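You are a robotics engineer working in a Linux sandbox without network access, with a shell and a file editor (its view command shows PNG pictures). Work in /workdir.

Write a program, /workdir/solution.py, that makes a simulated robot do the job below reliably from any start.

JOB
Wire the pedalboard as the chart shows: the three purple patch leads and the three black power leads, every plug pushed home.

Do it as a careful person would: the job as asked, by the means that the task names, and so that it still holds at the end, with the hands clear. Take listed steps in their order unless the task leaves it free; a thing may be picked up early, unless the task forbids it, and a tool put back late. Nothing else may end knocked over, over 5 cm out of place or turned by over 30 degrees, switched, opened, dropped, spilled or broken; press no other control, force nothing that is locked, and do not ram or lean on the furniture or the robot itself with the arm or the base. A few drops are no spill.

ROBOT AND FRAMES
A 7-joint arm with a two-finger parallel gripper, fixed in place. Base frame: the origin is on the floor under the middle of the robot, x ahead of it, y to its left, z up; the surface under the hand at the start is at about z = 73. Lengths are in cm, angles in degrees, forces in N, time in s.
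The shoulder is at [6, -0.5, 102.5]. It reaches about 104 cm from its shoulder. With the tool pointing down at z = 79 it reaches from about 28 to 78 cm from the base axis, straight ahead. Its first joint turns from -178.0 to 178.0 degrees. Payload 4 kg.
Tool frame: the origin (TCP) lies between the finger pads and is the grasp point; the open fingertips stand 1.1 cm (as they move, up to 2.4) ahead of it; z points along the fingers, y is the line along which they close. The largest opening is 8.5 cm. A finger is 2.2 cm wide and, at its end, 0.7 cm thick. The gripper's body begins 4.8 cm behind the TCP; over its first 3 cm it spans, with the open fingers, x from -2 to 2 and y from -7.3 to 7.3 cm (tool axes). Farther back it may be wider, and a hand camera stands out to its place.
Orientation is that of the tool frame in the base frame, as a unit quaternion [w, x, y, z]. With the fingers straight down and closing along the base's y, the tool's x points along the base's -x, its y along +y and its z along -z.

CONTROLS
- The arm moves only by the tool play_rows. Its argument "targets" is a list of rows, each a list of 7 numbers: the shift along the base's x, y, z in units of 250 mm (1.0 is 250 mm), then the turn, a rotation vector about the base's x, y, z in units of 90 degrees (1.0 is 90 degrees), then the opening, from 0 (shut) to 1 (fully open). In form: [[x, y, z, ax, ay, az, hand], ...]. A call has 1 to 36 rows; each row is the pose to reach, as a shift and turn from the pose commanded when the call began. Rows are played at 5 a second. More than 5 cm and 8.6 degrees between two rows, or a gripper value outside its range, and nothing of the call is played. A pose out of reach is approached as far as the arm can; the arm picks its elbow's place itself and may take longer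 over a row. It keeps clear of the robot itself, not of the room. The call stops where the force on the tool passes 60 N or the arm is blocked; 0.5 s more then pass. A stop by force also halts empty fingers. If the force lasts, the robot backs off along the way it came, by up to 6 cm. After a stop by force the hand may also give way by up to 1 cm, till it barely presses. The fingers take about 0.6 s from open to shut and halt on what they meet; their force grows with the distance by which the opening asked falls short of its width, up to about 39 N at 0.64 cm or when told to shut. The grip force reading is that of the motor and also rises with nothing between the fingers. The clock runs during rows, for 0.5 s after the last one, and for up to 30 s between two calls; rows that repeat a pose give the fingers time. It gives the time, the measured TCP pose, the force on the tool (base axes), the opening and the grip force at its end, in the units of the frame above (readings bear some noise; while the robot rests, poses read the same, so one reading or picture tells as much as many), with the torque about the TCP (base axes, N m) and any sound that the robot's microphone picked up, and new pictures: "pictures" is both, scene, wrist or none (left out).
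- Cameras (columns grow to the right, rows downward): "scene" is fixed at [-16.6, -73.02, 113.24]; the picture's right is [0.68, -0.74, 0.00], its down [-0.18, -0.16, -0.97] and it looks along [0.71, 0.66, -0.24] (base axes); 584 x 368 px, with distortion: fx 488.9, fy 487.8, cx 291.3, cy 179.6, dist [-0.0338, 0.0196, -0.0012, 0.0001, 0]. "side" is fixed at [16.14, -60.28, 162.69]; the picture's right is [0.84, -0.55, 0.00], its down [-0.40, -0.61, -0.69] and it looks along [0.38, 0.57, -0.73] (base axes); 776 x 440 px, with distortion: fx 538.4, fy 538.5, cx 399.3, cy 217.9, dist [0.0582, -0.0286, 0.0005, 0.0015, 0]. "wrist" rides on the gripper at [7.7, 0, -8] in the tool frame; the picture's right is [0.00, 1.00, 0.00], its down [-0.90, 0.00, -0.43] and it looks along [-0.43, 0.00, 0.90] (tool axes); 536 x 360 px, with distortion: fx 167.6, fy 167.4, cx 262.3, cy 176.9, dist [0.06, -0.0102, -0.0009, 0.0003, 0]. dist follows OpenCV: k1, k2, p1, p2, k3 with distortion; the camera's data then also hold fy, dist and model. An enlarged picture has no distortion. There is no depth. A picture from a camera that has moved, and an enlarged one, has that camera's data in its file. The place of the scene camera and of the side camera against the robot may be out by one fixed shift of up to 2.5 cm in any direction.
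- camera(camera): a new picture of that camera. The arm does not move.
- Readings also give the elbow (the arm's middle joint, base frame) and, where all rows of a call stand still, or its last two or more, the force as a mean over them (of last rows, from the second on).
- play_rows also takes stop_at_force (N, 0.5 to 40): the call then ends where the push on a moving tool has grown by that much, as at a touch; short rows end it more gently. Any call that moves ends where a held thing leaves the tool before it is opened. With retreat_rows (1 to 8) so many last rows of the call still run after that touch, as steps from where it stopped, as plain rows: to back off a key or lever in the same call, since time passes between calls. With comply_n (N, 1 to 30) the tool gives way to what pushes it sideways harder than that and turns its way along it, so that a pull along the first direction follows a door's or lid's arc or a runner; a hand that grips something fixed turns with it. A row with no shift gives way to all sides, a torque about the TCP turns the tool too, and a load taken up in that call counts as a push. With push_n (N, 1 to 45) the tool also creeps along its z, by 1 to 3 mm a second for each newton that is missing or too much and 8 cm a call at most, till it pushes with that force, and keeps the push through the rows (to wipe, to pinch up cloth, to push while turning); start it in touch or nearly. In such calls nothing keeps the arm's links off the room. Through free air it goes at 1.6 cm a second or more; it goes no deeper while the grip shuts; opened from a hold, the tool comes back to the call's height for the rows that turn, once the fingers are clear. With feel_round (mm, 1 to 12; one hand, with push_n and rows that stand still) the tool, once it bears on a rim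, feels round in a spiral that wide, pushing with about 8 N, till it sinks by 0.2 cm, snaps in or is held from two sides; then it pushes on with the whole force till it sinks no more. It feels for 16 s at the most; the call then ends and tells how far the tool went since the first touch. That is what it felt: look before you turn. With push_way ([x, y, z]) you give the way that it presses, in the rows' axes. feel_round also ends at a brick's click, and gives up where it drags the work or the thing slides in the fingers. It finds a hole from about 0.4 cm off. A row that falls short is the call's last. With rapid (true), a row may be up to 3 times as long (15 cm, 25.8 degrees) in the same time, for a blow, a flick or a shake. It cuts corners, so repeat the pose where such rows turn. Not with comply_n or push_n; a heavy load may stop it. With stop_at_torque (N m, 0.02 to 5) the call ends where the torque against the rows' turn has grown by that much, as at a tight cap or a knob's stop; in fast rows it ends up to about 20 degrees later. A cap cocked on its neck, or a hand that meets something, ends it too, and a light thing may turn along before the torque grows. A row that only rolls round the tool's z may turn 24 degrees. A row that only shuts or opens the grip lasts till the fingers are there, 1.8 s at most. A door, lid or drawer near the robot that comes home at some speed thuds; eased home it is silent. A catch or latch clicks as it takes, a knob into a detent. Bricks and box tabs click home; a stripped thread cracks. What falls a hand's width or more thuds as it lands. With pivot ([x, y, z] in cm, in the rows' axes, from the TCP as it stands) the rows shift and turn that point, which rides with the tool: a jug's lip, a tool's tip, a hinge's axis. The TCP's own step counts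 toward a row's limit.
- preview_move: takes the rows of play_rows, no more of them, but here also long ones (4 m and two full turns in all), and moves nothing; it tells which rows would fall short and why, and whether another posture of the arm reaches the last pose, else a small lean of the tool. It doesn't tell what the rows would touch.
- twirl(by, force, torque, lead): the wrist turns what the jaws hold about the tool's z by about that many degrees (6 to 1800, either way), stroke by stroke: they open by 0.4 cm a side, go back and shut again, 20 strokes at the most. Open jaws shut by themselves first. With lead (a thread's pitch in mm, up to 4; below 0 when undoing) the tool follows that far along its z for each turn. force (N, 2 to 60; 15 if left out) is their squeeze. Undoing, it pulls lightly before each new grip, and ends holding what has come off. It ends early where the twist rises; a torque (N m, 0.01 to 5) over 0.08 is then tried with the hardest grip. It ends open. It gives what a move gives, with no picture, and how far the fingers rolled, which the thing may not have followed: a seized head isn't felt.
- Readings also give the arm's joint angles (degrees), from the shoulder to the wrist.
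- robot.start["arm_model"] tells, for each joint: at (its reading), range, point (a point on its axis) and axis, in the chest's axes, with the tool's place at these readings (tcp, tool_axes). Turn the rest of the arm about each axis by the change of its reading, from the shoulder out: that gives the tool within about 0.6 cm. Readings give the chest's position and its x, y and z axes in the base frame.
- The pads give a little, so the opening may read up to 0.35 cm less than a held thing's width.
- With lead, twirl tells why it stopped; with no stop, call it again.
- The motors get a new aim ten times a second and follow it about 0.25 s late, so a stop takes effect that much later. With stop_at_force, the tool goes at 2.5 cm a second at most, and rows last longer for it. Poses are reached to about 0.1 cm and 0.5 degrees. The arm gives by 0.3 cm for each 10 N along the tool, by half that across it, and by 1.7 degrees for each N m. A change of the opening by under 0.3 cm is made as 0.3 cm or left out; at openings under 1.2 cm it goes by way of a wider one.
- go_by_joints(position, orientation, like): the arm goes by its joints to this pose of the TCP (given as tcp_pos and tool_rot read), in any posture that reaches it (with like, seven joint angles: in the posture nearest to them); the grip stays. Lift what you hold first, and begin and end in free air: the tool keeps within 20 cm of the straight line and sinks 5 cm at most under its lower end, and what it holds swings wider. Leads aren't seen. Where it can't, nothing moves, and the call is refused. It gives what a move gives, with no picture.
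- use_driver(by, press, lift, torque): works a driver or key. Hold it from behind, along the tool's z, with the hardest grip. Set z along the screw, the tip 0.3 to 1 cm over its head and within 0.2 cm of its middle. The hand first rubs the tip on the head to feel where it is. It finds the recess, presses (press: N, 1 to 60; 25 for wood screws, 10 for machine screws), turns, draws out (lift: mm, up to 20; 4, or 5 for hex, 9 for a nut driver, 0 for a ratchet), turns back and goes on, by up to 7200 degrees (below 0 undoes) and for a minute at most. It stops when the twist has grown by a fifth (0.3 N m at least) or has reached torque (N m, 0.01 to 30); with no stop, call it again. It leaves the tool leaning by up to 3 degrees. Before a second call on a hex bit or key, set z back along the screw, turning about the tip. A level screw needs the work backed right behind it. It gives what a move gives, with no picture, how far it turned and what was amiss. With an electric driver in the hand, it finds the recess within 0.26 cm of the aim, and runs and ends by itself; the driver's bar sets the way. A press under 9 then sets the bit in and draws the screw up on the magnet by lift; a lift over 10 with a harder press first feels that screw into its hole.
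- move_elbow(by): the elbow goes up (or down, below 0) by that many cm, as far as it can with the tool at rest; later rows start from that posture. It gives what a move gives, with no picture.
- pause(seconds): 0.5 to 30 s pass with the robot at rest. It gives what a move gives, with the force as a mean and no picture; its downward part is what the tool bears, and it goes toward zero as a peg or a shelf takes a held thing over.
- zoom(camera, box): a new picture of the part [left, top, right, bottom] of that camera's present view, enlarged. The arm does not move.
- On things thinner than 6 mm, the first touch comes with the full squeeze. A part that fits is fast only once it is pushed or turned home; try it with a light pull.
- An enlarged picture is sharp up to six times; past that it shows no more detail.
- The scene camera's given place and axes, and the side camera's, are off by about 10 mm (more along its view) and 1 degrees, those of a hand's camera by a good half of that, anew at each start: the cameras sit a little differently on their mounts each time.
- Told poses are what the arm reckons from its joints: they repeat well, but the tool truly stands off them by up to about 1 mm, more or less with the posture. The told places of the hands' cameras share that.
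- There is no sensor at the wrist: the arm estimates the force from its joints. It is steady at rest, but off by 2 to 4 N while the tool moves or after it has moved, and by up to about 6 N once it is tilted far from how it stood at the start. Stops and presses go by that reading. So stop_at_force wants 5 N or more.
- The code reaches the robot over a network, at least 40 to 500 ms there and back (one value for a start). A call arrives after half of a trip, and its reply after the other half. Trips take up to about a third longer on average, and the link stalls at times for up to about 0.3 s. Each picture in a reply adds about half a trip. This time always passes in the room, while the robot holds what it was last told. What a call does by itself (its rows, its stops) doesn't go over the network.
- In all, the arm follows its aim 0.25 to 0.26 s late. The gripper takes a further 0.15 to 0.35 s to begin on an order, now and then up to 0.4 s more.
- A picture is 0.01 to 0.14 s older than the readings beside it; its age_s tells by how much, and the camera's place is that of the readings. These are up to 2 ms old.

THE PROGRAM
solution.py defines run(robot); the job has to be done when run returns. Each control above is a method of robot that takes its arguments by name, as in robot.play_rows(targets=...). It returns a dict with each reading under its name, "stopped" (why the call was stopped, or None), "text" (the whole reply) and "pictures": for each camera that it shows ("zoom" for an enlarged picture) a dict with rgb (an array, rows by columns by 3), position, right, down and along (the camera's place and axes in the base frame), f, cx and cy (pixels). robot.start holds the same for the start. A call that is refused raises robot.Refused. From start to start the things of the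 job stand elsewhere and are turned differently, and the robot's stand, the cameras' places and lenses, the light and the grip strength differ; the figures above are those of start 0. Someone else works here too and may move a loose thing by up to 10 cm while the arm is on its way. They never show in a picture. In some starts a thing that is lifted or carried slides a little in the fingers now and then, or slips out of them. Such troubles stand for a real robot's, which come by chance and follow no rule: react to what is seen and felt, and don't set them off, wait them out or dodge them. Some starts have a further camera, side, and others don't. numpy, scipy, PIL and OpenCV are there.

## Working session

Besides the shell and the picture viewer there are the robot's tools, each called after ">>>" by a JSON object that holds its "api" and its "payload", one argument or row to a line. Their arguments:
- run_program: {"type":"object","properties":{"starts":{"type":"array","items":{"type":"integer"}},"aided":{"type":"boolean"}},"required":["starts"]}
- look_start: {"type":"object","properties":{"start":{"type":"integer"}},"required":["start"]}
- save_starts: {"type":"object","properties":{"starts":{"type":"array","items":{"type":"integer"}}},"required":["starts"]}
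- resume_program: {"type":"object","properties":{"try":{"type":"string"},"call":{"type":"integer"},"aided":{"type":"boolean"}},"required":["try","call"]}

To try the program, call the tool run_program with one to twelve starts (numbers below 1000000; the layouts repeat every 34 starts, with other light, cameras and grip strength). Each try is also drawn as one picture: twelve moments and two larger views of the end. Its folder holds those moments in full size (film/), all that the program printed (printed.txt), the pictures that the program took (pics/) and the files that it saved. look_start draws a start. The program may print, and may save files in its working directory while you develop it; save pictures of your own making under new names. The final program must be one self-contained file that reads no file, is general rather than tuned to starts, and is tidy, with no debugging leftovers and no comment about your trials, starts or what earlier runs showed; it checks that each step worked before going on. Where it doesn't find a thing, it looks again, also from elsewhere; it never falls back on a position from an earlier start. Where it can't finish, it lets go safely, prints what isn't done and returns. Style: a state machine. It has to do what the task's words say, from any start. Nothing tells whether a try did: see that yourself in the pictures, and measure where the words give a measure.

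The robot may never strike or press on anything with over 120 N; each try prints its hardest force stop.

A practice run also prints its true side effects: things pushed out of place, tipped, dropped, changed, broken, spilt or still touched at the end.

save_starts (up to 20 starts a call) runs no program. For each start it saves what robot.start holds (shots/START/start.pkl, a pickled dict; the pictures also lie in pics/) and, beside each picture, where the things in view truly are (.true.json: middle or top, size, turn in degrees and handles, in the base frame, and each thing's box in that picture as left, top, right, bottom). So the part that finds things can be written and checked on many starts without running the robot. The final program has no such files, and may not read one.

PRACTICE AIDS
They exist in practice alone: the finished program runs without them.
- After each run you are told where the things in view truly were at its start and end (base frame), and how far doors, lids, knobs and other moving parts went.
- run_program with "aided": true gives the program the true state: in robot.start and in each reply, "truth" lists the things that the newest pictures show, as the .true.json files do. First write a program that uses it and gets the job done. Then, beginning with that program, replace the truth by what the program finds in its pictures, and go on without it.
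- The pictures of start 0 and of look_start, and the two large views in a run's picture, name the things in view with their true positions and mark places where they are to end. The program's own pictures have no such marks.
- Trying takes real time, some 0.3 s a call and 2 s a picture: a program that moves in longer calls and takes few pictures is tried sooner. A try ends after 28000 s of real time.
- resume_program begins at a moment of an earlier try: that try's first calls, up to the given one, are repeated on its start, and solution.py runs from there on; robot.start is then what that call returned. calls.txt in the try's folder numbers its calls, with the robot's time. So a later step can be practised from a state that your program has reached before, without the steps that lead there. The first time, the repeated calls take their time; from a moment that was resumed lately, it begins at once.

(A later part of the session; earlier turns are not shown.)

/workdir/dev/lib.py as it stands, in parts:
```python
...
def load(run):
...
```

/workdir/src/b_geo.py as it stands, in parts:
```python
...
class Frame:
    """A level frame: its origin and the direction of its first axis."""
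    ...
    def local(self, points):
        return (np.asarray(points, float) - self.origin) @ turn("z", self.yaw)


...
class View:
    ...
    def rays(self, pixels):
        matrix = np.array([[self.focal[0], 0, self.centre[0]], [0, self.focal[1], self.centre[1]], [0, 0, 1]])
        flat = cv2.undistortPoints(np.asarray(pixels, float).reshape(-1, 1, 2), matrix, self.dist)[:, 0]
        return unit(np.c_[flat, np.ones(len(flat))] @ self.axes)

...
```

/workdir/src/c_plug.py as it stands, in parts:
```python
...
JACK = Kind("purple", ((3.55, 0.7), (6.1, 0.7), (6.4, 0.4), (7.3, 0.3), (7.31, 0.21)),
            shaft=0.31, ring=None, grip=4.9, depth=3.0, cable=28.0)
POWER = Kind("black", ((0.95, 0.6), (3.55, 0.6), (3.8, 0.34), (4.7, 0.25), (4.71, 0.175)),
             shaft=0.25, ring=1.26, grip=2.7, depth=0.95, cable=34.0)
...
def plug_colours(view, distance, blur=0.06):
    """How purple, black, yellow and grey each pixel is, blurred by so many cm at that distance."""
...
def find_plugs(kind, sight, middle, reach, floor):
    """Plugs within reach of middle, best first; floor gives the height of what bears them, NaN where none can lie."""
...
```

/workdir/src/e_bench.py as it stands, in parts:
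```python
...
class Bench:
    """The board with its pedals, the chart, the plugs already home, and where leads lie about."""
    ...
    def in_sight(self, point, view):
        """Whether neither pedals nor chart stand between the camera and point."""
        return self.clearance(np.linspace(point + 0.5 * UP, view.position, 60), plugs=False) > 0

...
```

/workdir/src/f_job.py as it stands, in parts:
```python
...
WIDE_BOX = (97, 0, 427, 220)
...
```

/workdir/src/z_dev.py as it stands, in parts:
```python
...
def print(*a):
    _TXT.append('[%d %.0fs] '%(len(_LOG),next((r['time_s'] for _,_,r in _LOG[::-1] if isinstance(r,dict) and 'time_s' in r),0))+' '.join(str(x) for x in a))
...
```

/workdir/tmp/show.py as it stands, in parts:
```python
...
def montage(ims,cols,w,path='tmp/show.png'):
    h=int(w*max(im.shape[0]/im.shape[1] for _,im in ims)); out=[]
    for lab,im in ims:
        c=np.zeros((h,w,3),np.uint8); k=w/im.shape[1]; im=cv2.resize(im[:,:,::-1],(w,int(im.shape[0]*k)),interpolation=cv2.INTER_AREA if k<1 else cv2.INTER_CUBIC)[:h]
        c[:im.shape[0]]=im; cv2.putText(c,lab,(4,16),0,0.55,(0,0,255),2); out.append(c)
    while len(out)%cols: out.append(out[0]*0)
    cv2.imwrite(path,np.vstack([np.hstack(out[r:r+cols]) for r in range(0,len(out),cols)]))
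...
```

```bash
cd /workdir && cat src/f_job.py
```

```text
# ---------------------------------------------------------------- the job

@dataclass
class Link:
    """One line of the chart: the socket that is plugged first, and the other."""
    kind: Kind
    first: str
    second: str
    tries: int = 0


def chart_links():
    """The links in an order that leaves bare board beside each first socket for the lead's other plug."""
    return [Link(JACK, "PHASER IN", "BOOST OUT"), Link(POWER, "POWER 9V", "PHASER 9V"),
            Link(POWER, "POWER 12V", "REVERB 12V"), Link(JACK, "PHASER OUT", "REVERB IN"),
            Link(POWER, "POWER 18V", "BOOST 18V"), Link(JACK, "BOOST IN", "INPUT OUT")]


WIDE_BOX = (97, 0, 427, 220)
HAND_BOX = (204, 160, 324, 290)
CARRY_HEIGHT = 11.5
SIGHTING_GAP = 1.5
HARDEST_PUSH = 24.0
MOST_TRIES = 10


class Job:
    """The state machine: each state is a method that returns the next one."""

    def __init__(self, robot):
        self.arm = Arm(robot)
        self.fix = np.zeros(6)
        self.bench = None
        self.links = chart_links()
        self.link = None
        self.loose = []
        self.expected = None
        self.plug = None
        self.grasp = None
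        self.held = None
        self.failed_grasps = 0

    def run(self):
        state = self.find_board
        while state is not None:
            state = state()

    def say(self, *words):
        print(*words)

    # ---- moving and looking

    @property
    def row(self):
        return self.bench.row

    @property
    def anchored(self):
        return self.link.first in self.bench.plugged

    @property
    def socket(self):
        return self.link.second if self.anchored else self.link.first

    @property
    def side(self):
        return math.copysign(1.0, SOCKETS[self.link.second] - SOCKETS[self.link.first])

    def over(self, u, v, h, yaw=0.0, lean=0.0):
        return pose_of(self.row.world([u, v, h]), self.row.yaw + yaw, lean)

    def raised(self, pose, height):
        return self.arm.within_reach(np.r_[pose[:2], max(pose[2], self.row.origin[2] + height), pose[3:]])

    def travel(self, pose):
        """Go to pose through free air, over whatever stands between."""
        outline = hand_outline(max(self.arm.opening, self.arm.width))
        for height in (0, 14, 22, 30, 38):
            stops = [self.raised(self.arm.aim, height), self.raised(pose, height), pose] if height else [pose]
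            way = np.vstack([np.linspace(a, b, 12) for a, b in zip([self.arm.aim, *stops], stops)])[2:-2]
            if min(self.bench.clearance(from_hand(step, outline)) for step in way) > 1.0:
                break
        if self.arm.move(*stops):
            return True
        self.arm.move(self.raised(self.arm.aim, 22))
        return self.arm.take_posture(self.raised(pose, 22)) and self.arm.move(pose)

    def look(self, point, distance=28.0, aside=0.0, breadth=None):
        """A sight of point from that distance: a wide one, or one that spans breadth."""
        outward = self.arm.azimuth(point)
        outline = hand_outline(max(self.arm.opening, self.arm.width))
        for farther, (yaw, lean) in itertools.product((0, 5, 10), [(self.row.yaw, 0), *((outward, lean) for lean in range(0, 55, 6))]):
            pose = pose_of(point, yaw, lean)
            pose[:3] = from_hand(pose, np.array([-0.1, aside / distance, 1.0]) * (distance + farther) - CAMERA_SEAT)
            if self.arm.reaches(pose, spare=1.0) and self.bench.clearance(from_hand(pose, outline)) > 2.0:
                self.travel(pose)
                break
        box = WIDE_BOX
        if breadth is not None:
            x, y, z = (point - from_hand(self.arm.pose, CAMERA_SEAT)) @ hand_axes(self.arm.pose) @ turn("y", -CAMERA_TILT)
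            middle = np.clip(np.array([268, 180]) - 168 * np.array([y, x]) / z, (100, 60), (436, 140))
            half = min(56.0, 84 * breadth / -z) * np.array([1.5, 1.0])
            box = (*(middle - half), *(middle + half))
        view = View(self.arm.picture(box), self.fix)
        view.rgb = view.rgb[:int(view.centre[1] + 0.13 * view.focal[1])]
        sight = view, plug_colours(view, np.linalg.norm(point - view.position))
        if breadth is None:
            self.bench.note_clutter(sight)
        return sight

    def search(self, point, distance=28.0):
        """Look around point and bring the list of loose plugs up to date."""
        sight = self.look(point, distance)
        view = sight[0]
        found = [plug for kind in (JACK, POWER) for plug in find_plugs(kind, sight, point, 30.0, self.bench.floor)
                 if self.bench.in_sight(plug.point, view)]
        size = np.array(view.rgb.shape[1::-1])

        def in_plain_view(plug):
            return (np.linalg.norm(plug.point - point) < 0.7 * distance and self.bench.in_sight(plug.point, view)
                    and box_distance(view.project([plug.at(0), plug.at(plug.kind.length)]), (0, 0), size).max() < 0)

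        def in_socket(plug):
            return any(np.linalg.norm(view.project(plug.point) - view.project(self.bench.seated(kind, name).point))
                       < 1.6 * view.focal[0] / distance for name, kind in self.bench.plugged.items())

        kept = [old for old in self.loose if not in_plain_view(old)
                and all(np.linalg.norm(old.point - new.point) > 2.0 for new in found)]
        self.loose = kept + [plug for plug in found if not in_socket(plug)]

    def search_everywhere(self):
        for u, v in ((-9, -24), (10, -34), (23, -32), (-9, -2), (-9, 22), (10, 30), (24, 28)):
            self.search(self.row.world([u, v, 0.0]))

    def in_hand(self):
        """A picture through the jaws, and the held plug as it sits there now; None if it is not seen."""
        view = View(self.arm.picture(HAND_BOX), self.fix)
        marks = marks_in_hand(self.held, (view.in_hand(self.arm.pose), plug_colours(view, 12.0, 0.03)))
        held = slipped(self.held, marks)
        self.say("   in hand", np.round(marks.ravel(), 2), "->", np.round(held.point - self.held.point, 2), round(held.pitch - self.held.pitch, 1), self.arm.width)
        return view, held if marks[:, 2].max() > 0.45 else None

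    def gripping(self):
        return abs(self.arm.width - (2 * self.link.kind.radius - 0.1)) < 0.22

    # ---- getting to know the bench

    def find_board(self):
        arm = self.arm
        arm.move(pose_of([*arm.aim[:2], max(arm.aim[2], 116.0)], arm.aim[3]))
        for x, y, yaw in ((45, 16, 20), (45, -10, 0), (30, 35, 45), (55, 10, 10), (35, 10, 20)):
            if arm.take_posture(arm.within_reach(pose_of([x, y, 116.0], yaw))):
                row, score = find_row(View(arm.picture()), TABLE_HEIGHT + BOARD_THICKNESS)
                if score > 0.5:
                    self.bench = Bench(row)
                    return self.feel_board
        return self.finish

    def feel_board(self):
        """Touch the bare board with the shut fingers to learn its height."""
        self.arm.opening = 0.0
        self.travel(self.arm.within_reach(self.over(4, -4, 30)))
        row, score = find_row(View(self.arm.picture()), self.row.origin[2])
        if score > 0.5:
            self.bench = Bench(row)
        self.look(self.row.world([-8.0, -3.0, 0.0]))
        spots = self.row.world([(u, v, 0.0) for u in (-6, -9) for v in (-3, 2, -9, 8)])
        spot = spots[np.argmax(np.minimum(self.bench.room(spots), 3.5))]
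        self.arm.move(pose_of(spot + 9 * UP, self.row.yaw), pose_of(spot + (FINGERTIP + 1.5) * UP, self.row.yaw))
        if not self.arm.move(self.arm.shifted(-3.0 * UP), step=0.25, stop_at_force=7):
            self.row.origin[2] = self.arm.pose[2] - FINGERTIP - 0.05
        self.arm.move(self.arm.shifted(6 * UP))
        return self.survey_row

    def survey_row(self):
        """Sight the sockets from several sides; this also tells how the camera sits on the hand."""
        self.arm.opening = FULL_OPENING
        for back in (0.0, 2.0):
            pictures = []
            for u, v, h, yaw in ((-6, 13, 9, 0), (-4, 3, 9, -40), (-10, -3, 14, 0), (-4, -9, 9, 40), (-6, -19, 9, 0)):
                self.arm.move(self.over(u - back, v, h + back, yaw))
                pictures.append(self.arm.picture((112, 130, 412, 330)))
            survey = survey_sockets(pictures, self.row, self.fix)
            if survey is not None:
                self.fix, self.bench.row, self.bench.sides = survey[:3]
                self.say("row", np.round(self.row.origin, 2), round(self.row.yaw, 1), np.round(survey[3:], 3))
                return self.survey_leads
        return self.finish

    def survey_leads(self):
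        self.arm.opening = 3.0
        self.travel(self.arm.within_reach(self.over(2, -4, 30, lean=30)))
        self.bench.chart = find_chart(View(self.arm.picture(WIDE_BOX), self.fix), self.row) or self.bench.chart
        self.search_everywhere()
        self.say("chart", np.round(self.row.local(self.bench.chart.origin)), "plugs",
                 [(p.kind.colour[0], *np.round(self.row.local(p.point)[:2]).astype(int).tolist()) for p in self.loose])
        return self.choose_link

    # ---- one plug after the other

    def choose_link(self):
        waiting = [link for link in self.links if link.tries < MOST_TRIES
                   and not (link.first in self.bench.plugged and link.second in self.bench.plugged)]
        if not waiting:
            return self.inspect
        self.link, self.expected, self.failed_grasps = waiting[0], None, 0
        return self.choose_plug

    def partner(self, plug):
        """The other plug of a lead that still lies folded."""
        return next((other for other in self.loose if other is not plug and other.kind is plug.kind
                     and np.linalg.norm(other.point - plug.point) < 5.5 and abs(wrap(other.yaw - plug.yaw)) < 20), None)

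    def tethered(self, plug, link):
        """Whether plug may be the loose end of that link's lead, when its other end is plugged in."""
        if link.kind is not plug.kind or link.first not in self.bench.plugged or link.second in self.bench.plugged:
            return False
        root = self.bench.seated(link.kind, link.first).at(link.kind.length)
        return np.linalg.norm(plug.at(link.kind.length) - root) < link.kind.cable + 2.0

    def best_plug(self):
        kind = self.link.kind
        plugs = [plug for plug in self.loose if plug.kind is kind]
        if self.anchored:
            plugs = [plug for plug in plugs if self.tethered(plug, self.link)]
        else:
            plugs = [plug for plug in plugs if self.partner(plug) or not any(self.tethered(plug, link) for link in self.links)]

        def cost(plug):
            partner = self.partner(plug)
            if self.expected is not None:
                return np.linalg.norm(plug.point - self.expected) + 30 * (self.anchored and partner is not None)
            wrong_hand = partner is not None and self.side * (partner.point - plug.point) @ heading(plug.yaw + 90) < 0
            return np.linalg.norm(plug.point - self.row.world([-12.0, 0.0, 0.0])) + 6 * wrong_hand

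        return min(plugs, key=cost, default=None)

    def choose_plug(self):
        """Pick the plug for the next socket, from a fresh look at where it should be."""
        self.link.tries += 1
        if self.link.tries > MOST_TRIES:
            return self.choose_link
        self.arm.raise_elbow()
        known = self.best_plug()
        spot = self.expected if self.expected is not None else known and known.point
        if spot is not None:
            self.search(spot)
        if self.best_plug() is None:
            self.search_everywhere()
        self.plug = self.best_plug()
        return self.choose_plug if self.plug is None else self.measure_plug

    def measure_plug(self):
        """Fix the plug in space from two sides, and plan the grasp."""
        first = self.look(self.plug.point, 23.0, 4.5, breadth=15.0)
        sights = [first, self.look(self.plug.point, 23.0, -4.5, breadth=15.0)]
        level = fit_plug(self.plug, sights)
        free = fit_plug(level, sights, free=True)
        plug = free if abs(free.pitch) > 3 or abs(free.point[2] - level.point[2]) > 0.25 else level
        self.say(self.socket, "plug", np.round(self.row.local(plug.point), 1), round(wrap(plug.yaw - self.row.yaw)),
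                 "free", round(free.point[2] - level.point[2], 2), round(free.pitch), round(plug.score, 2))
        if plug.score < 0.55:
            self.loose.remove(self.plug)
            return self.choose_plug
        self.grasp = plan_grasp(plug, sights, self.arm, self.bench, self.failed_grasps)
        if self.grasp is None:
            self.say("   no grasp")
            self.expected = (self.partner(self.plug) or self.plug).point
            return self.choose_plug
        self.loose.remove(self.plug)
        self.plug = plug
        return self.take_plug

    def take_plug(self):
        arm, grasp = self.arm, self.grasp
        arm.opening = grasp.opening
        self.expected = self.plug.point
        if not self.travel(grasp.hover):
            self.failed_grasps += 1
            self.say("   hover not reached")
            return self.choose_plug
        view = View(arm.picture((190, 125, 340, 240)), self.fix)
        again = fit_plug(self.plug, [(view, plug_colours(view, 19.0))])
        if again.score < 0.4 or np.linalg.norm(again.point - self.plug.point) > 0.5:
            self.say("   moved", round(again.score, 2), np.round(again.point - self.plug.point, 2))
            return self.choose_plug
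        arm.move(grasp.pose + 0.2 * (grasp.hover - grasp.pose))
        arm.move(grasp.pose, step=0.5, stop_at_force=12)
        short = np.linalg.norm(arm.pose[:3] - grasp.pose[:3])
        if short < 0.5:
            arm.set_opening(0.0)
        self.say("   grasp", grasp.true, np.round(grasp.pose[3:] - [self.plug.yaw, 0, 0]), "short", round(short, 2), "width", arm.width, np.round(arm.force))
        if not self.gripping():
            self.failed_grasps += 1
            arm.set_opening(grasp.opening)
            arm.move(grasp.hover)
            return self.choose_plug
        self.failed_grasps = 0
        self.held = dataclasses.replace(grasp.held, point=grasp.held.point + (grasp.pose[:3] - arm.pose[:3]) @ hand_axes(arm.pose) * UP)
        arm.move(grasp.hover)
        if not grasp.true:
            return self.put_down
        self.in_hand()
        return self.bring if self.anchored else self.lay_out

    def put_down(self):
        """Lay the held plug on bare board, where it can be taken true."""
        arm, kind = self.arm, self.link.kind
        spots = self.row.world(grid(np.arange(-16.0, 9.0, 2.0), np.arange(-40.0, 37.0, 2.0), kind.radius).reshape(-1, 3))
        here = from_hand(arm.pose, self.held.point)
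        cost = np.linalg.norm(spots - here, axis=1) - 15 * np.minimum(self.bench.room(spots), 5.0)
        if self.anchored:
            root = self.bench.seated(kind, self.link.first).at(kind.length)
            cost += 100 * (np.linalg.norm(spots - root, axis=1) > kind.cable - 6)
        facing = 1 if self.held.yaw == 0 else -1
        for spot, twist, share in itertools.product(spots[np.argsort(cost)[:80]], (0, 30, -30, 60, -60, 90, -90, 130, -130), (1.0, 0.0)):
            pose = pose_of(spot, arm.aim[3] + twist, -facing * self.held.pitch * share)
            pose[:3] -= from_hand(pose, self.held.point) - spot
            lowest = from_hand(pose, [*fingertips(2.6), *(self.held.at(place) - 0.3 * UP for place in (0, kind.length))])
            pose[2] += max(0.0, self.row.origin[2] + 0.1 - lowest[:, 2].min()) + 0.05
            lying = Plug(kind, spot, pose[3] + self.held.yaw)
            again = pose_of(spot + 9 * UP, arm.unwound(lying.yaw, spot))
            points = np.vstack([from_hand(pose, hand_outline(3.0)), from_hand(again, hand_outline(3.0) - 7 * UP), lying.at(-1.0)])
            if (arm.reaches(pose, 1.0) and arm.reaches(again, 3.0) and abs(again[3] - arm.azimuth(spot)) < 110
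                    and self.bench.clearance(points) > 1.0):
                break
        self.say("   put down", np.round(self.row.local(spot)), round(wrap(lying.yaw - self.row.yaw)))
        arm.move(self.raised(arm.aim, CARRY_HEIGHT + 1), self.raised(pose, CARRY_HEIGHT + 1), pose + np.r_[1.5 * UP, 0, 0, 0], step=3.0)
        arm.move(pose, step=0.5, stop_at_force=10)
        arm.set_opening(2.8)
        arm.move(self.raised(arm.aim, CARRY_HEIGHT))
        self.held, self.expected = None, spot
        return self.choose_plug

    def before_socket(self, gap):
        """The pose that holds the plug's tip that far before the socket."""
        pose = pose_of(np.zeros(3), self.row.yaw, -self.held.pitch)
        pose[:3] = self.bench.socket(self.socket) - gap * heading(self.row.yaw) - from_hand(pose, self.held.at(0))
        return pose

    def lay_out(self):
        """Lift the lead till it hangs, and lower it toward its socket so that the free plug lies on bare board."""
        arm, kind = self.arm, self.link.kind
        end = self.raised(self.before_socket(SIGHTING_GAP), CARRY_HEIGHT)
        hang = kind.cable + kind.length - 0.5
        first, last = self.row.local(arm.aim[:3]), self.row.local(end[:3])
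        landing = np.array([-11.0, last[1] + self.side * (hang - 10.0), 0.0])
        above = landing[0] + 6.0
        turned = arm.aim[3] - self.row.yaw
        stops = [self.over(*first[:2], height, turned) for height in (20.0, hang + 7)]
        stops += [self.over(above, first[1], hang + 7, turned / 2), self.over(above, landing[1], hang + 7)]
        arm.move(*map(arm.within_reach, stops), step=3.0)
        arm.play([arm.aim] * 4)
        self.loose = [plug for plug in self.loose if np.linalg.norm(plug.point - self.plug.point) > 6]
        self.in_hand()
        if not self.gripping():
            return self.lost
        arc = [self.over(above + (last[0] - above) * math.sin(angle), landing[1] + (last[1] - landing[1]) * math.sin(angle),
                         last[2] + (hang + 1.0 - last[2]) * math.cos(angle)) for angle in np.linspace(0, math.pi / 2, 10)]
        arm.move(*map(arm.within_reach, arc[:-1]), end, step=2.0)
        self.expected = self.row.world(landing - [0, 5 * self.side, 0])
        return self.plug_in if self.gripping() else self.lost

    def bring(self):
        """Carry the second plug over the leads already in place."""
        self.arm.move(self.raised(self.arm.aim, CARRY_HEIGHT), self.raised(self.before_socket(SIGHTING_GAP), CARRY_HEIGHT), step=3.0)
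        return self.plug_in if self.gripping() else self.lost

    def lost(self):
        """The plug has left the jaws."""
        self.say("   lost", self.arm.width)
        self.expected = self.row.world([*self.row.local(self.arm.pose[:3])[:2] - [5.0, 0.0], 0.0])
        self.held = None
        self.arm.set_opening(3.0)
        self.arm.move(self.raised(self.arm.aim, 16))
        return self.choose_plug

    def sight_socket(self, view):
        """Bring the row's place up to date by the socket seen through the jaws; False if it is not there."""
        side = self.bench.sides[self.socket]
        spots = spot_sockets(view, self.row, side, side, 0.9)
        if not spots:
            return False
        ray, socket = self.row.world(spots[0]) - view.position, self.bench.socket(self.socket)
        shift = view.position + ray * (socket[2] - view.position[2]) / ray[2] - socket
        self.say("   socket", np.round(shift @ turn("z", self.row.yaw), 2)[:2])
        self.row.origin = self.row.origin + shift
        return True

    def refind_row(self):
        self.arm.move(self.raised(self.arm.aim, 17))
        row, score = find_row(View(self.arm.picture(), self.fix), self.row.origin[2])
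        self.say("   refind", score, row and (self.row.local(row.origin), row.yaw - self.row.yaw))
        if score > 0.4:
            self.bench.row = row

    def plug_in(self):
        arm, kind = self.arm, self.link.kind
        for sideways, upward in ((0, 0), (0, 0.18), (0, -0.18), (0, 0.36), (0, -0.36)):
            arm.move(self.before_socket(SIGHTING_GAP), step=2.0)
            view, held = self.in_hand()
            if not self.gripping():
                return self.lost
            if held is None:
                break
            if not self.sight_socket(view):
                self.refind_row()
                continue
            self.held = held
            if self.push_home(np.r_[sideways * heading(self.row.yaw + 90) + upward * UP, 0, 0, 0]):
                self.bench.plugged[self.socket] = kind
                arm.set_opening(arm.width + 0.7)
                arm.move(self.raised(arm.aim, CARRY_HEIGHT + 2), step=3.0)
                self.held, self.failed_grasps = None, 0
                return self.choose_link if self.link.second in self.bench.plugged else self.choose_plug
        arm.move(self.before_socket(SIGHTING_GAP), step=2.0)
        arm.move(self.raised(arm.aim, CARRY_HEIGHT))
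        return self.put_down

    def push_home(self, nudge):
        """Feel the plug into the socket, then push a little harder each time till it snaps; else back off."""
        arm, kind = self.arm, self.link.kind
        ahead, face = np.r_[heading(self.row.yaw), 0, 0, 0], self.before_socket(0.0) + nudge
        arm.move(face - 0.6 * ahead)
        rest, arm.sounds = arm.force.copy(), ""
        arm.play([face + ahead * depth for depth in np.arange(-0.3, kind.depth, 0.25)], stop_at_force=9)
        depth = (arm.pose - face) @ ahead
        trace = [round(float(depth), 2)]
        if depth > kind.depth - 1.6:
            for lead in np.arange(0.55, 1.6, 0.25):
                aimed = (arm.aim - face) @ ahead
                arm.play([arm.aim + ahead * step for step in np.linspace(0, kind.depth + lead - aimed, 2 + int(4 * (kind.depth + lead - aimed)))])
                depth, push = (arm.pose - face) @ ahead, (rest - arm.force) @ ahead[:3]
                trace.append((round(float(depth), 2), round(float(push)), round(float(arm.force[2] - rest[2]))))
                if "snap" in arm.sounds or push > HARDEST_PUSH or depth > kind.depth + 0.6:
                    break
        home = "snap" in arm.sounds
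        self.say("   push", home, trace)
        arm.play([arm.aim - ahead * ((arm.aim - arm.pose) @ ahead - 0.1)])
        if not home:
            arm.move(face - 0.6 * ahead, step=0.6)
        return home

    def inspect(self):
        """Look at every plug in its socket once more."""
        for v in (14.0, -3.0, -17.0):
            sight = self.look(self.row.world([-2.0, v, SOCKET_HEIGHT]), 20.0, breadth=14.0)
            for name, kind in self.bench.plugged.items():
                if abs(self.bench.sides[name] - v) < 8.2:
                    seated = self.bench.seated(kind, name)
                    seen = fit_plug(seated, [sight])
                    self.say("   seat", name, np.round(self.row.local(seen.point) - self.row.local(seated.point), 2), round(seen.score, 2))
        self.search(self.row.world([-8.0, -2.0, 0.0]), 32.0)
        return self.finish

    def finish(self):
        if self.bench is not None:
            self.arm.move(self.raised(self.arm.aim, 28))
        plugged = self.bench.plugged if self.bench is not None else {}
        missing = [name for link in self.links for name in (link.first, link.second) if name not in plugged]
        print(f"Not plugged: {', '.join(missing)}." if missing else "All six leads are plugged in.")


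def run(robot):
    Job(robot).run()
```

```bash
cd /workdir && cut -c1-220 runs/013_start1/notes.txt | head -70; echo; cut -c1-200 runs/013_start2/notes.txt; nproc; free -g
```

```text
[21 43s] row [35.24 38.23 74.12] 43.8 [1.0e-02 3.4e+01]
[37 71s] chart [23.  5. -1.] plugs [('b', 8, -34), ('b', 20, -26), ('b', 24, -24), ('b', 8, -38), ('b', 14, -28), ('b', -11, -12), ('b', -16, -12), ('p', -16, 7), ('p', -11, 7), ('p', 6, 28), ('p', 6, 33), ('p', 22, 34)]
[44 81s] PHASER IN plug [-15.6   6.8   0.9] -90 free 0.23 -4 0.95
[49 92s]    grasp True [ 0. -4.  0.] short 0.03 width 1.27 [-1.  1. -1.]
[51 93s]    in hand [-0.04 -0.04  0.86 -0.12 -0.04  0.61] -> [-0.08 -0.04  0.  ] 0.0 1.27
[54 101s]    in hand [ 0.    0.12  0.82  0.78 -0.12  0.53] -> [ 0.54  0.   -0.32] -15.8 1.33
[57 110s]    in hand [ 0.    0.12  0.9  -0.1   0.08  0.61] -> [-0.07  0.1   0.04] 2.0 1.27
[57 110s]    socket [-0.01  0.01]
[59 113s]    push False [0.11]
[63 117s]    in hand [-0.02  0.08  0.89 -0.02  0.    0.57] -> [-0.02  0.04  0.  ] 0.0 1.27
[63 117s]    socket [ 0.03 -0.02]
[66 124s]    push True [1.71, (2.9, 12, 5)]
[76 138s] BOOST OUT plug [-11.7   4.7   0.7] 49 free 0.17 0 0.86
[81 147s]    grasp True [-0.  0.  0.] short 0.04 width 1.27 [-1.  1.  1.]
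[83 148s]    in hand [-0.04  0.    0.58 -0.1   0.08  0.64] -> [-0.07  0.04  0.  ] 0.0 1.27
[86 154s]    in hand [-0.02  0.04  0.98 -0.12  0.04  0.66] -> [-0.09  0.04  0.04] 2.1 1.27
[86 154s]    socket [-0.01 -0.01]
[90 162s]    push True [1.67, (2.96, 9, 2), (3.17, 11, 4)]
[99 176s] POWER 9V plug [ 13.8 -29.1  -0.5] 92 free 0.15 -5 0.29
[105 183s] POWER 9V plug [  7.8 -33.5   0.9] -1 free 0.31 1 0.62
[110 191s]    grasp True [0. 1. 0.] short 0.04 width 1.12 [-1.  1.  0.]
[112 193s]    in hand [-0.24  0.12  0.8  -0.14  0.08  0.79] -> [-0.12  0.1  -0.09] -1.5 1.12
[115 200s]    in hand [-0.24  0.04  0.86 -0.2   0.08  0.77] -> [-0.16  0.06 -0.07] -0.3 1.12
[118 208s]    in hand [-0.24  0.16  0.96 -0.2   0.08  0.83] -> [-0.16  0.12 -0.07] -0.3 1.12
[118 208s]    socket [0.04 0.06]
[121 214s]    push True [-0.12, (0.83, 12, 6)]
[131 228s] PHASER 9V plug [-12.5 -16.2   0.7] -72 free 0.13 -4 0.88
[136 239s]    grasp False [-20.  -4.   0.] short 0.09 width 1.15 [-0.  1.  1.]
[137 241s]    put down [ -6. -16.   1.] -1
[148 260s] PHASER 9V plug [ -6.3 -15.8   0.3] -40 free -0.31 11 0.71
[153 274s]    grasp False [ 48. -21.   0.] short 0.09 width 1.15 [ 0.  3. -0.]
[154 275s]    put down [-12. -22.   1.] 8
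[164 292s] PHASER 9V plug [-12.3 -21.7   0.6] -42 free -0.02 15 0.48
[170 298s] PHASER 9V plug [-12.3 -21.7   0.5] -43 free -0.05 15 0.49
[176 304s] PHASER 9V plug [-12.3 -21.7   0.6] -42 free -0.03 15 0.48
[182 310s] PHASER 9V plug [-12.3 -21.7   0.6] -43 free 0.01 16 0.49
[188 316s] PHASER 9V plug [-12.3 -21.6   0.6] -58 free 0.05 2 0.4
[194 323s] PHASER 9V plug [-12.3 -21.7   0.6] -42 free 0.02 15 0.49
[200 331s] POWER 12V plug [ 19.7 -25.6  -0.5] 104 free 0.1 -6 0.91
[205 342s]    grasp True [ 0. -6.  0.] short 0.03 width 1.12 [1. 2. 1.]
[207 344s]    in hand [ 0.14  0.    0.75 -0.08  0.12  0.8 ] -> [-0.04  0.06  0.11] 4.3 1.12
[211 355s]    in hand [ 0.08 -0.04  0.88 -0.18  0.08  0.78] -> [-0.12  0.02  0.11] 5.3 1.12
[214 363s]    in hand [ 0.08  0.2   0.84 -0.16  0.12  0.79] -> [-0.11  0.16  0.11] 4.9 1.12
[214 363s]    socket [ 0.02 -0.  ]
[217 368s]    push True [0.28, (0.95, 9, 4)]
[240 404s] REVERB 12V plug [-13.4 -22.2   0.6] -78 free 0.13 2 0.48
[247 412s] REVERB 12V plug [-13.4 -22.2   0.6] -78 free 0.1 2 0.48
[253 418s] REVERB 12V plug [-13.4 -22.2   0.6] -78 free 0.14 3 0.47
[273 447s] REVERB 12V plug [-15.2 -15.9   1.2] 122 free 0.6 -21 0.46
[294 479s] REVERB 12V plug [-13.4 -22.2   0.7] -79 free 0.14 3 0.49
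[301 487s] REVERB 12V plug [-13.4 -22.2   0.6] -79 free 0.06 2 0.49
[307 493s] REVERB 12V plug [-13.4 -22.2   0.6] -79 free 0.06 1 0.48
[313 499s] REVERB 12V plug [-13.4 -22.2   0.7] -79 free 0.08 3 0.48
[333 529s] REVERB 12V plug [-13.4 -22.2   0.6] -79 free 0.06 2 0.48
[340 541s] PHASER OUT plug [ 5.6 32.5  0.7] 0 free 0.07 1 0.92
[345 550s]    grasp True [0. 0. 0.] short 0.07 width 1.27 [-0.  1. -0.]
[347 551s]    in hand [-0.04  0.2   0.68 -0.16  0.08  0.64] -> [-0.12  0.14  0.04] 2.6 1.27
[351 563s]    in hand [-0.04  0.    0.96 -0.16  0.08  0.57] -> [-0.12  0.04  0.04] 2.6 1.27
[354 571s]    in hand [-0.04  0.04  0.75 -0.16  0.08  0.64] -> [-0.12  0.06  0.04] 2.6 1.27
[354 571s]    socket [-0.01 -0.04]
[356 575s]    push False [0.25]
[360 578s]    in hand [0.02 0.   0.74 0.   0.04 0.63] -> [0.01 0.02 0.  ] 0.0 1.27
[360 578s]    socket [ 0.02 -0.  ]
[365 588s]    push True [1.54, (1.99, 21, 6), (2.15, 23, 6), (3.11, 10, 0)]
[374 601s] REVERB IN plug [-13.6 -26.3   0.7] -55 free 0.13 -3 0.99
[379 610s]    grasp True [0. 0. 0.] short 0.07 width 1.27 [-1.  2.  0.]
[381 611s]    in hand [ 0.02  0.    0.88 -0.06  0.    0.64] -> [-0.02  0.    0.  ] 0.0 1.27
[384 617s]    in hand [ 0.08  0.04  0.81 -0.04  0.08  0.67] -> [-0.02  0.06  0.07] 2.2 1.27
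[384 617s]    socket [0.04 0.  ]
[386 620s]    push False [0.28]

[3 1s] REFUSED go_by_joints it found no way there; nothing moved
[4 1s] REFUSED go_by_joints it found no way there; nothing moved
[25 45s] row [47.75 -9.09 74.15] 0.1 [6.0e-03 3.1e+01]
[41 74s] chart [23.  5. -1.] plugs [('b', 8, -34), ('b', 24, -25), ('b', 8, -38), ('b', 28, -23), ('b', -11, -12), ('b', -15, -12), ('p', -15, 7), ('p', -11, 7), ('p', 6, 28), ('p', 6, 32), ('p', 20, 
[48 84s] PHASER IN plug [-15.5   6.8   0.9] -90 free 0.2 -4 1.06
[53 94s]    grasp True [ 0. -4.  0.] short 0.06 width 1.28 [-1.  0. -0.]
[55 96s]    in hand [-0.06  0.12  0.76 -0.08  0.08  0.54] -> [-0.07  0.1   0.  ] 0.0 1.28
[58 105s]    in hand [ 0.04  0.04  0.96 -0.1   0.08  0.55] -> [-0.07  0.06  0.07] 2.7 1.32
[61 113s]    in hand [0.08 0.04 0.97 0.04 0.04 0.65] -> [0.06 0.04 0.  ] 0.0 1.28
[61 113s]    socket [ 0.06 -0.01]
[63 117s]    push False [0.96]
[67 121s]    in hand [ 0.    0.    0.97 -0.02  0.    0.68] -> [-0.01  0.    0.  ] 0.0 1.28
[67 121s]    socket [-0.03 -0.01]
[69 125s]    push False [1.37]
[73 129s]    in hand [0.   0.04 0.96 0.04 0.   0.65] -> [0.02 0.02 0.  ] 0.0 1.28
[73 129s]    socket [0.05 0.01]
[75 132s]    push False [-0.04]
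[79 136s]    in hand [-0.08  0.    0.97 -0.04  0.    0.63] -> [-0.06  0.    0.  ] 0.0 1.28
[79 136s]    socket [-0.04  0.01]
[82 143s]    push True [1.83, (2.94, 9, -2)]
[92 156s] BOOST OUT plug [-11.2   4.3   0.7] 46 free 0.08 -1 1.05
[97 165s]    grasp True [0. 0. 0.] short 0.03 width 1.28 [1. 1. 2.]
[99 167s]    in hand [ 0.1  -0.04  0.82  0.06 -0.04  0.61] -> [ 0.08 -0.04  0.  ] 0.0 1.28
[102 172s]    in hand [0.12 0.04 0.97 0.06 0.   0.71] -> [0.09 0.02 0.  ] 0.0 1.28
[102 172s]    socket [0.01 0.  ]
[106 180s]    push True [2.02, (2.94, 10, 4), (3.11, 11, 5)]
[116 194s] POWER 9V plug [-15.5 -12.    0.9] 87 free 0.28 -5 0.96
[121 204s]    grasp True [ 0. -5.  0.] short 0.05 width 1.12 [2. 0. 1.]
[123 206s]    in hand [ 0.04 -0.12  0.89 -0.06 -0.04  0.79] -> [-0.04 -0.08  0.04] 2.0 1.12
[126 214s]    in hand [ 0.06  0.04  0.99 -0.06  0.04  0.8 ] -> [-0.04  0.04  0.06] 2.4 1.12
[129 223s]    in hand [ 0.06  0.04  0.9  -0.04  0.    0.78] -> [-0.02  0.02  0.05] 1.9 1.12
[129 223s]    socket [-0.02 -0.02]
[133 228s]    push True [0.3, (0.7, 13, 7), (0.86, 14, 6)]
[143 242s] PHASER 9V plug [-11.8 -16.4   0.6] -68 free 0.08 -1 0.98
[148 252s]    grasp True [0. 0. 0.] short 0.06 width 1.08 [1. 1. 2.]
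[150 253s]    in hand [0.08 0.04 0.97 0.02 0.08 0.78] -> [0.05 0.06 0.  ] 0.0 1.08
[153 259s]    in hand [0.14 0.04 0.6  0.1  0.   0.76] -> [0.12 0.02 0.  ] 0.0 1.12
[153 259s]    socket [0.01 0.02]
[157 266s]    push True [0.12, (0.75, 12, 3), (1.12, 8, 1)]
[167 282s] POWER 12V plug [  7.8 -33.5   0.6] 0 free 0.11 2 0.85
[172 291s]    grasp True [0. 0. 0.] short 0.03 width 1.08 [1. 0. 0.]
[174 292s]    in hand [ 0.04  0.    0.98 -0.02  0.    0.79] -> [0.01 0.   0.  ] 0.0 1.08
[177 299s]    in hand [ 0.02  0.    0.99 -0.06  0.    0.78] -> [-0.02  0.    0.  ] 0.0 1.08
[180 308s]    in hand [ 0.04  0.    0.77 -0.02  0.    0.8 ] -> [0.01 0.   0.  ] 0.0 1.08
[180 308s]    socket [ 0.05 -0.03]
[183 313s]    push True [0.16, (1.04, 7, -2)]
[193 327s] REVERB 12V plug [-12.  -19.3   0.6] -67 free 0.16 -1 0.98
[198 336s]    grasp True [0. 0. 0.] short 0.07 width 1.12 [1. 0. 0.]
[200 338s]    in hand [-0.02  0.08  0.97 -0.08  0.08  0.83] -> [-0.05  0.08  0.  ] 0.0 1.12
[203 344s]    in hand [0.06 0.04 0.94 0.   0.   0.76] -> [0.03 0.02 0.  ] 0.0 1.12
[203 344s]    socket [0.03 0.01]
[206 349s]    push True [0.38, (1.04, 8, 2)]
[216 364s] PHASER OUT plug [ 5.6 32.5  0.7] 0 free 0.13 0 1.08
[221 372s]    grasp True [0. 0. 0.] short 0.04 width 1.28 [-0.  2. -0.]
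[223 374s]    in hand [ 0.02 -0.04  0.89  0.    0.    0.72] -> [ 0.01 -0.02  0.  ] 0.0 1.28
[227 386s]    in hand [ 0.   -0.08  0.98 -0.04  0.    0.64] -> [-0.02 -0.04  0.  ] 0.0 1.28
[230 394s]    in hand [-0.02  0.04  0.87 -0.04  0.04  0.7 ] -> [-0.03  0.04  0.  ] 0.0 1.28
[230 394s]    socket [-0.01 -0.01]
[234 402s]    push True [1.95, (2.87, 9, 4), (3.07, 11, 3)]
[243 414s] REVERB IN plug [-14.  -24.1   0.7] -59 free 0.17 -2 1.08
[248 424s]    grasp True [-0.  0.  0.] short 0.1 width 1.28 [-0. -0.  2.]
[250 425s]    in hand [0.08 0.04 0.94 0.04 0.08 0.63] -> [0.06 0.06 0.  ] 0.0 1.28
[253 431s]    in hand [ 0.14 -0.04  0.88  0.08  0.04  0.73] -> [0.11 0.   0.  ] 0.0 1.28
[253 431s]    socket [0.03 0.  ]
[256 438s]    push True [1.97, (3.02, 8, 1)]
[266 453s] POWER 18V plug [ 27.2 -22.9  -0. ] 106 free 0.6 -21 0.59
[267 456s] !! None ['out of reach, approached as far as the arm can: row 13 (row 13: joint 4 at its end (1 is at the shoulder); short by 0.3 cm and 6.0 degrees)'] [-29.9, 78.2, -39.5, 3.5, -146.8, -92
[274 471s]    grasp False [-0. -3. -7.] short 0.04 width 1.12 [2. 1. 0.]
[275 472s]    put down [ -2. -32.   1.] 46
[286 494s] POWER 18V plug [ -1.6 -31.1   1. ] 115 free 0.36 1 0.92
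[291 505s]    grasp True [-0.  1.  0.] short 0.07 width 1.12 [ 1. -1. -0.]
[293 506s]    in hand [ 0.16  0.04  0.8  -0.06 -0.04  0.74] -> [-0.03  0.    0.11] 4.2 1.12
[297 518s]    in hand [ 0.24  0.04  0.99 -1.94 -0.2   0.82] -> [-1.36 -0.08  0.82] 44.9 1.12
[300 527s]    in hand [0.26 0.04 0.77 0.04 0.   0.88] -> [0.05 0.02 0.14] 4.0 1.12
[300 527s]    socket [-0.04  0.  ]
[305 535s]    push False [0.14, (0.5, 18, 8), (0.54, 22, 8), (0.6, 25, 9)]
[309 539s]    in hand [ 0.04  0.    0.98 -0.06  0.    0.83] -> [-0.05  0.    0.05] 2.0 1.12
[309 539s]    socket [0.04 0.03]
[312 544s]    push True [-0.05, (0.87, 7, 4)]
[322 557s] BOOST 18V plug [-10.6  10.9   0.6] 61 free 0.09 -2 0.93
[327 567s]    grasp True [-0.  0.  0.] short 0.05 width 1.12 [0. 1. 3.]
[329 568s]    in hand [ 0.1  -0.04  0.98  0.02  0.    0.72] -> [ 0.06 -0.02  0.  ] 0.0 1.12
[332 574s]    in hand [ 0.1   0.04  0.98 -0.02  0.    0.83] -> [-0.01  0.02  0.07] 2.3 1.12
[332 574s]    socket [-0.01  0.  ]
[335 580s]    push True [0.28, (1.0, 10, 7)]
[344 592s] BOOST IN plug [20.1 33.3 -0.5] -68 free 0.23 -2 0.92
[349 602s]    grasp True [0. 0. 0.] short 0.04 width 1.28 [1. 2. 2.]
[351 604s]    in hand [0.1  0.04 0.97 0.02 0.04 0.64] -> [0.06 0.04 0.  ] 0.0 1.28
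[354 612s]    in hand [0.18 0.   0.94 0.12 0.   0.63] -> [0.15 0.   0.  ] 0.0 1.28
[357 620s]    in hand [0.18 0.   0.97 0.1  0.04 0.76] -> [0.14 0.02 0.  ] 0.0 1.28
[357 620s]    socket [0.04 0.01]
[361 628s]    push True [1.97, (2.88, 10, 1), (3.1, 10, 1)]
[371 642s] INPUT OUT plug [-9.9 24.2  0.7] 38 free 0.06 0 1.06
[376 651s]    grasp True [-0.  0.  0.] short 0.01 width 1.28 [1. 1. 3.]
[378 652s]    in hand [0.02 0.   0.73 0.   0.   0.63] -> [0.01 0.   0.  ] 0.0 1.28
[381 657s]    in hand [0.02 0.   0.94 0.   0.   0.74] -> [0.01 0.   0.  ] 0.0 1.28
[381 657s]    socket [-0.04 -0.03]
[385 666s]    push True [1.98, (2.95, 10, 0), (3.14, 12, 0)]
[390 672s]    seat BOOST OUT [ 0.11 -0.01  0.  ] 0.97
[390 672s]    seat BOOST 18V [ 0.03 -0.04  0.  ] 0.9
[390 672s]    seat BOOST IN [ 0.12 -0.    0.  ] 0.98
[390 672s]    seat INPUT OUT [ 0.11 -0.01  0.  ] 0.97
[392 675s]    seat PHASER IN [ 0.09 -0.    0.  ] 0.98
[392 675s]    seat POWER 9V [-0.   -0.05  0.  ] 1.0
[392 675s]    seat PHASER 9V [0.03 0.06 0.  ] 0.82
[392 675s]    seat POWER 12V [ 0.05 -0.01  0.  ] 0.82
[392 675s]    seat POWER 18V [-0.01  0.05  0.  ] 0.95
[394 677s]    seat PHASER 9V [-0.01  0.02  0.  ] 0.76
[394 677s]    seat REVERB 12V [0.04 0.07 0.  ] 0.99
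[394 677s]    seat PHASER OUT [ 0.07 -0.    0.  ] 1.0
[394 677s]    seat REVERB IN [ 0.01 -0.01  0.  ] 0.99
[397 682s] All six leads are plugged in.
2
               total        used        free      shared  buff/cache   available
Mem:               3           0           3           0           0           3
Swap:              0           0           0
```

```bash
cd /workdir && cat dev/truth.py; ls runs/013_start1 runs/013_start1/film | head -40; cat tmp/t_plug.py | head -40
```

```text
import json,glob,numpy as np
def things(n):
    seen={}
    for f in sorted(glob.glob(f'/workdir/shots/{n%34}/pics/*.true.json')):
        for t in json.load(open(f))['things']:
            seen[(t['name'],tuple(t.get('centre',t.get('top',()))))]=t
    return list(seen.values())
def plugs(n):
    return [t for t in things(n) if 'plug' in t['name']]
runs/013_start1:
calls.txt
film
film.png
log.pkl
notes.txt
pics
printed.txt
solution.py
state.pkl

runs/013_start1/film:
00_0s.png
01_49s.png
02_92s.png
03_121s.png
04_169s.png
05_237s.png
06_328s.png
07_458s.png
08_633s.png
09_743s.png
10_870s.png
11_1001s.png
import sys; sys.path.insert(0,'dev')
from lib import *
for n in (18,21,29):
    P=pics(f'runs/011_start{n}')
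    row,sc=find_row(View(P[1][1]),74.1)
    fix,row,sides,e,cnt=survey_sockets([p[1] for p in P[2:7]],row,np.zeros(6))
    def floor(pts):
        u,v,_=np.moveaxis(row.local(pts),-1,0)
        z=np.where((u>-20)&(u<14)&(v>-44.6)&(v<40.5),74.1,72.9)
        return np.where((u>-.8)&(u<13.5)&(v>-27)&(v<22),np.nan,z)
    T=truth.plugs(n)
    for j in (7,8,9,10,12,13,14,15):
        v=View(P[j][1],fix); t0=time.time()
        ray=v.rays([[268,178]])[0]; d=(74.8-v.position[2])/ray[2]; mid=v.position+ray*d
        sight=(v,plug_colours(v,d)); out=[]
        for kind in(JACK,POWER):
            for p in find_plugs(kind,sight,mid,min(30,d),floor):
                c=p.at(3.2 if kind is JACK else 1.9)
                t=min(T,key=lambda t:np.linalg.norm(t['centre']-c)); e=turn('z',-p.yaw)@(c-t['centre'])
                out.append('%s %.2f '%(kind.colour[0],p.score)+('(%.2f %.2f %.2f y%.0f)'%(*e,wrap(p.yaw-t['yaw']-90)) if np.linalg.norm(e)<1.5 else 'X%s'%np.round(row.local(c)[:2])))
        print(n,j,'%.1fs'%(time.time()-t0),' | '.join(out))
    for a,b,kind in((12,13,POWER),(14,15,JACK)):
        S=[(v,plug_colours(v,18)) for v in (View(P[a][1],fix),View(P[b][1],fix))]
        for p in find_plugs(kind,S[1],row.world([-13,-5,0]),15,floor)[:2]:
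            q=fit_plug(p,S,True); print('   free',q.point-p.point,'%.1f %.1f %.2f'%(q.yaw-p.yaw,q.pitch,q.score))
```

```bash
cd /workdir && cat > tmp/t_s1.py <<'EOF'
import sys; sys.path.insert(0,'dev')
from lib import *
L,S,P,row=load('013_start1')
b=Bench(row); b.chart=Frame(*S['chart'])
for p in P:
    if 22<p['i']<106 and p['box'] and tuple(p['box'])==WIDE_BOX:
        v=p['view']; v.rgb=v.rgb[:int(v.centre[1]+0.13*v.focal[1])]
        ray=v.rays([[v.rgb.shape[1]/2,v.rgb.shape[0]*0.6]])[0]; d=(74.2-v.position[2])/ray[2]; mid=v.position+ray*d
        s=(v,plug_colours(v,28))
        out=[]
        for k in (JACK,POWER):
            for q in find_plugs(k,s,mid,30,b.floor):
                out.append('%s%s %.2f %d'%(k.colour[0],np.round(row.local(q.point)[:2]).astype(int),q.score,b.in_sight(q.point,v)))
        print(p['i'],v.rgb.shape,np.round(row.local(mid)[:2]),' | '.join(out))
EOF
python3 tmp/t_s1.py; python3 tmp/show.py 3 500 013_start1:26,72,94,97,99,105
```

```text
24 (321, 536, 3) [-11. -23.] 
26 (321, 536, 3) [  8. -34.] b[  5 -37] 0.72 1 | b[  5 -33] 0.52 1 | b[ 21 -24] 0.50 1
28 (321, 536, 3) [ 21. -31.] b[ 17 -25] 0.86 1 | b[ 21 -24] 0.80 1 | b[  5 -37] 0.54 1 | b[ 11 -28] 0.43 1 | b[ 10 -26] 0.42 0
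30 (321, 536, 3) [-11.  -1.] p[-18   7] 0.77 1 | b[-14 -11] 0.83 1 | b[-18 -11] 0.82 1
32 (321, 536, 3) [-11.  23.] p[-18   7] 0.88 1 | p[-14   7] 0.80 1 | p[ 1 29] 0.56 1 | p[ 1 33] 0.52 1
34 (321, 536, 3) [ 8. 31.] p[ 3 29] 0.82 1 | p[ 3 33] 0.79 1 | p[15 33] 0.61 1 | p[19 34] 0.55 1
36 (321, 536, 3) [22. 29.] p[19 34] 0.60 1 | p[48 15] 0.46 0 | p[47 22] 0.40 0
39 (321, 536, 3) [-17.   8.] p[-18   7] 0.76 1 | p[-14   7] 0.72 1 | b[-18 -12] 0.78 1 | b[-14 -12] 0.78 1
71 (321, 536, 3) [-13.  13.] p[-14   5] 0.74 1 | p[ -3 -10] 0.48 1 | b[-14 -11] 0.47 1
94 (321, 536, 3) [-17. -11.] p[-5 11] 0.45 1
100 (321, 536, 3) [  6. -33.] b[  5 -37] 0.58 1 | b[  5 -33] 0.46 1
```

View /workdir/tmp/show.png

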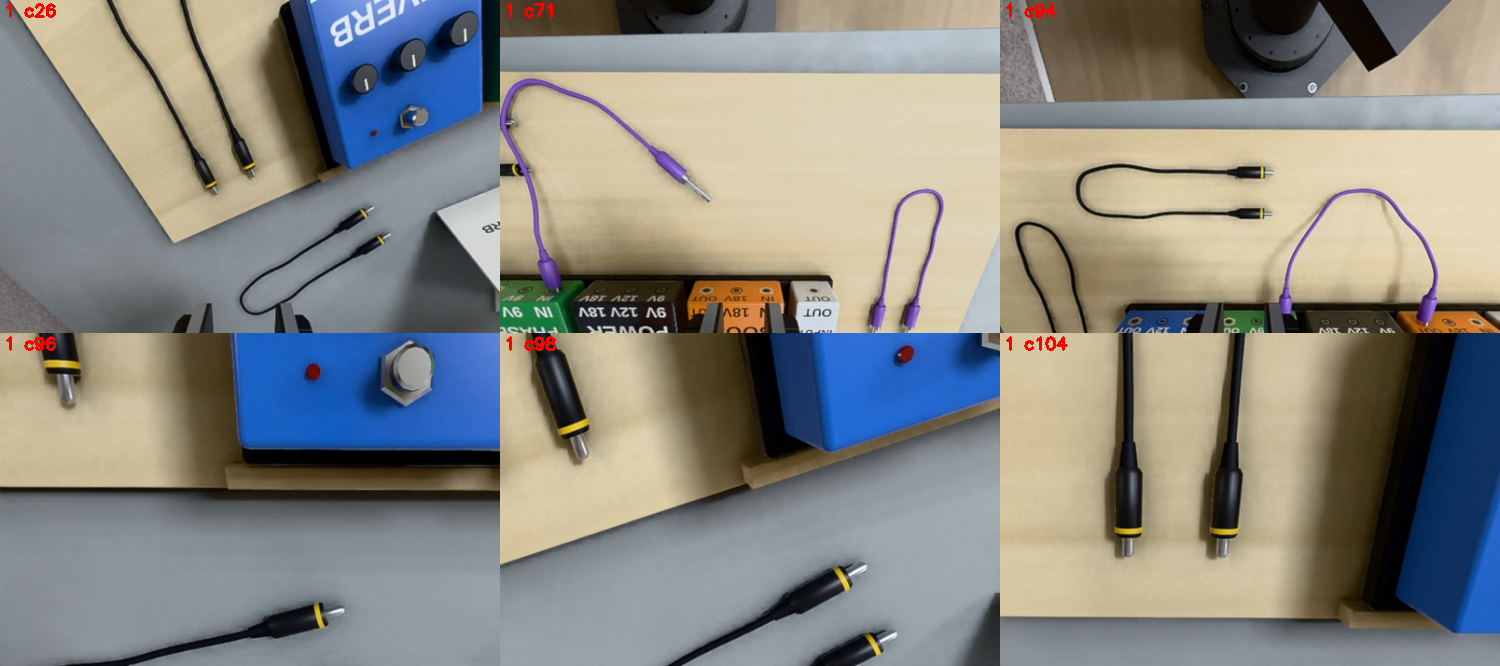

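```bash
cd /workdir && cat > tmp/t_s1.py <<'EOF'
import sys; sys.path.insert(0,'dev')
from lib import *
L,S,P,row=load('013_start1')
ims=[]
for i,box in ((94,(215,150,335,240)),(39,(60,150,180,240)),(100,(200,130,320,220))):
    p=next(p for p in P if p['i']==i); v=p['view']; v.rgb=v.rgb[:321]
    c=plug_colours(v,28); print(np.percentile(v.rgb.max(2),75))
    x0,y0,x1,y1=box
    ims+=[(str(i),v.rgb[y0:y1,x0:x1])]+[(k,np.dstack([(c[k][y0:y1,x0:x1]*255).astype(np.uint8)]*3)) for k in('black','yellow')]
montage(ims,3,480)
EOF
python3 tmp/t_s1.py
```

```text
219.0
245.0
209.0
```

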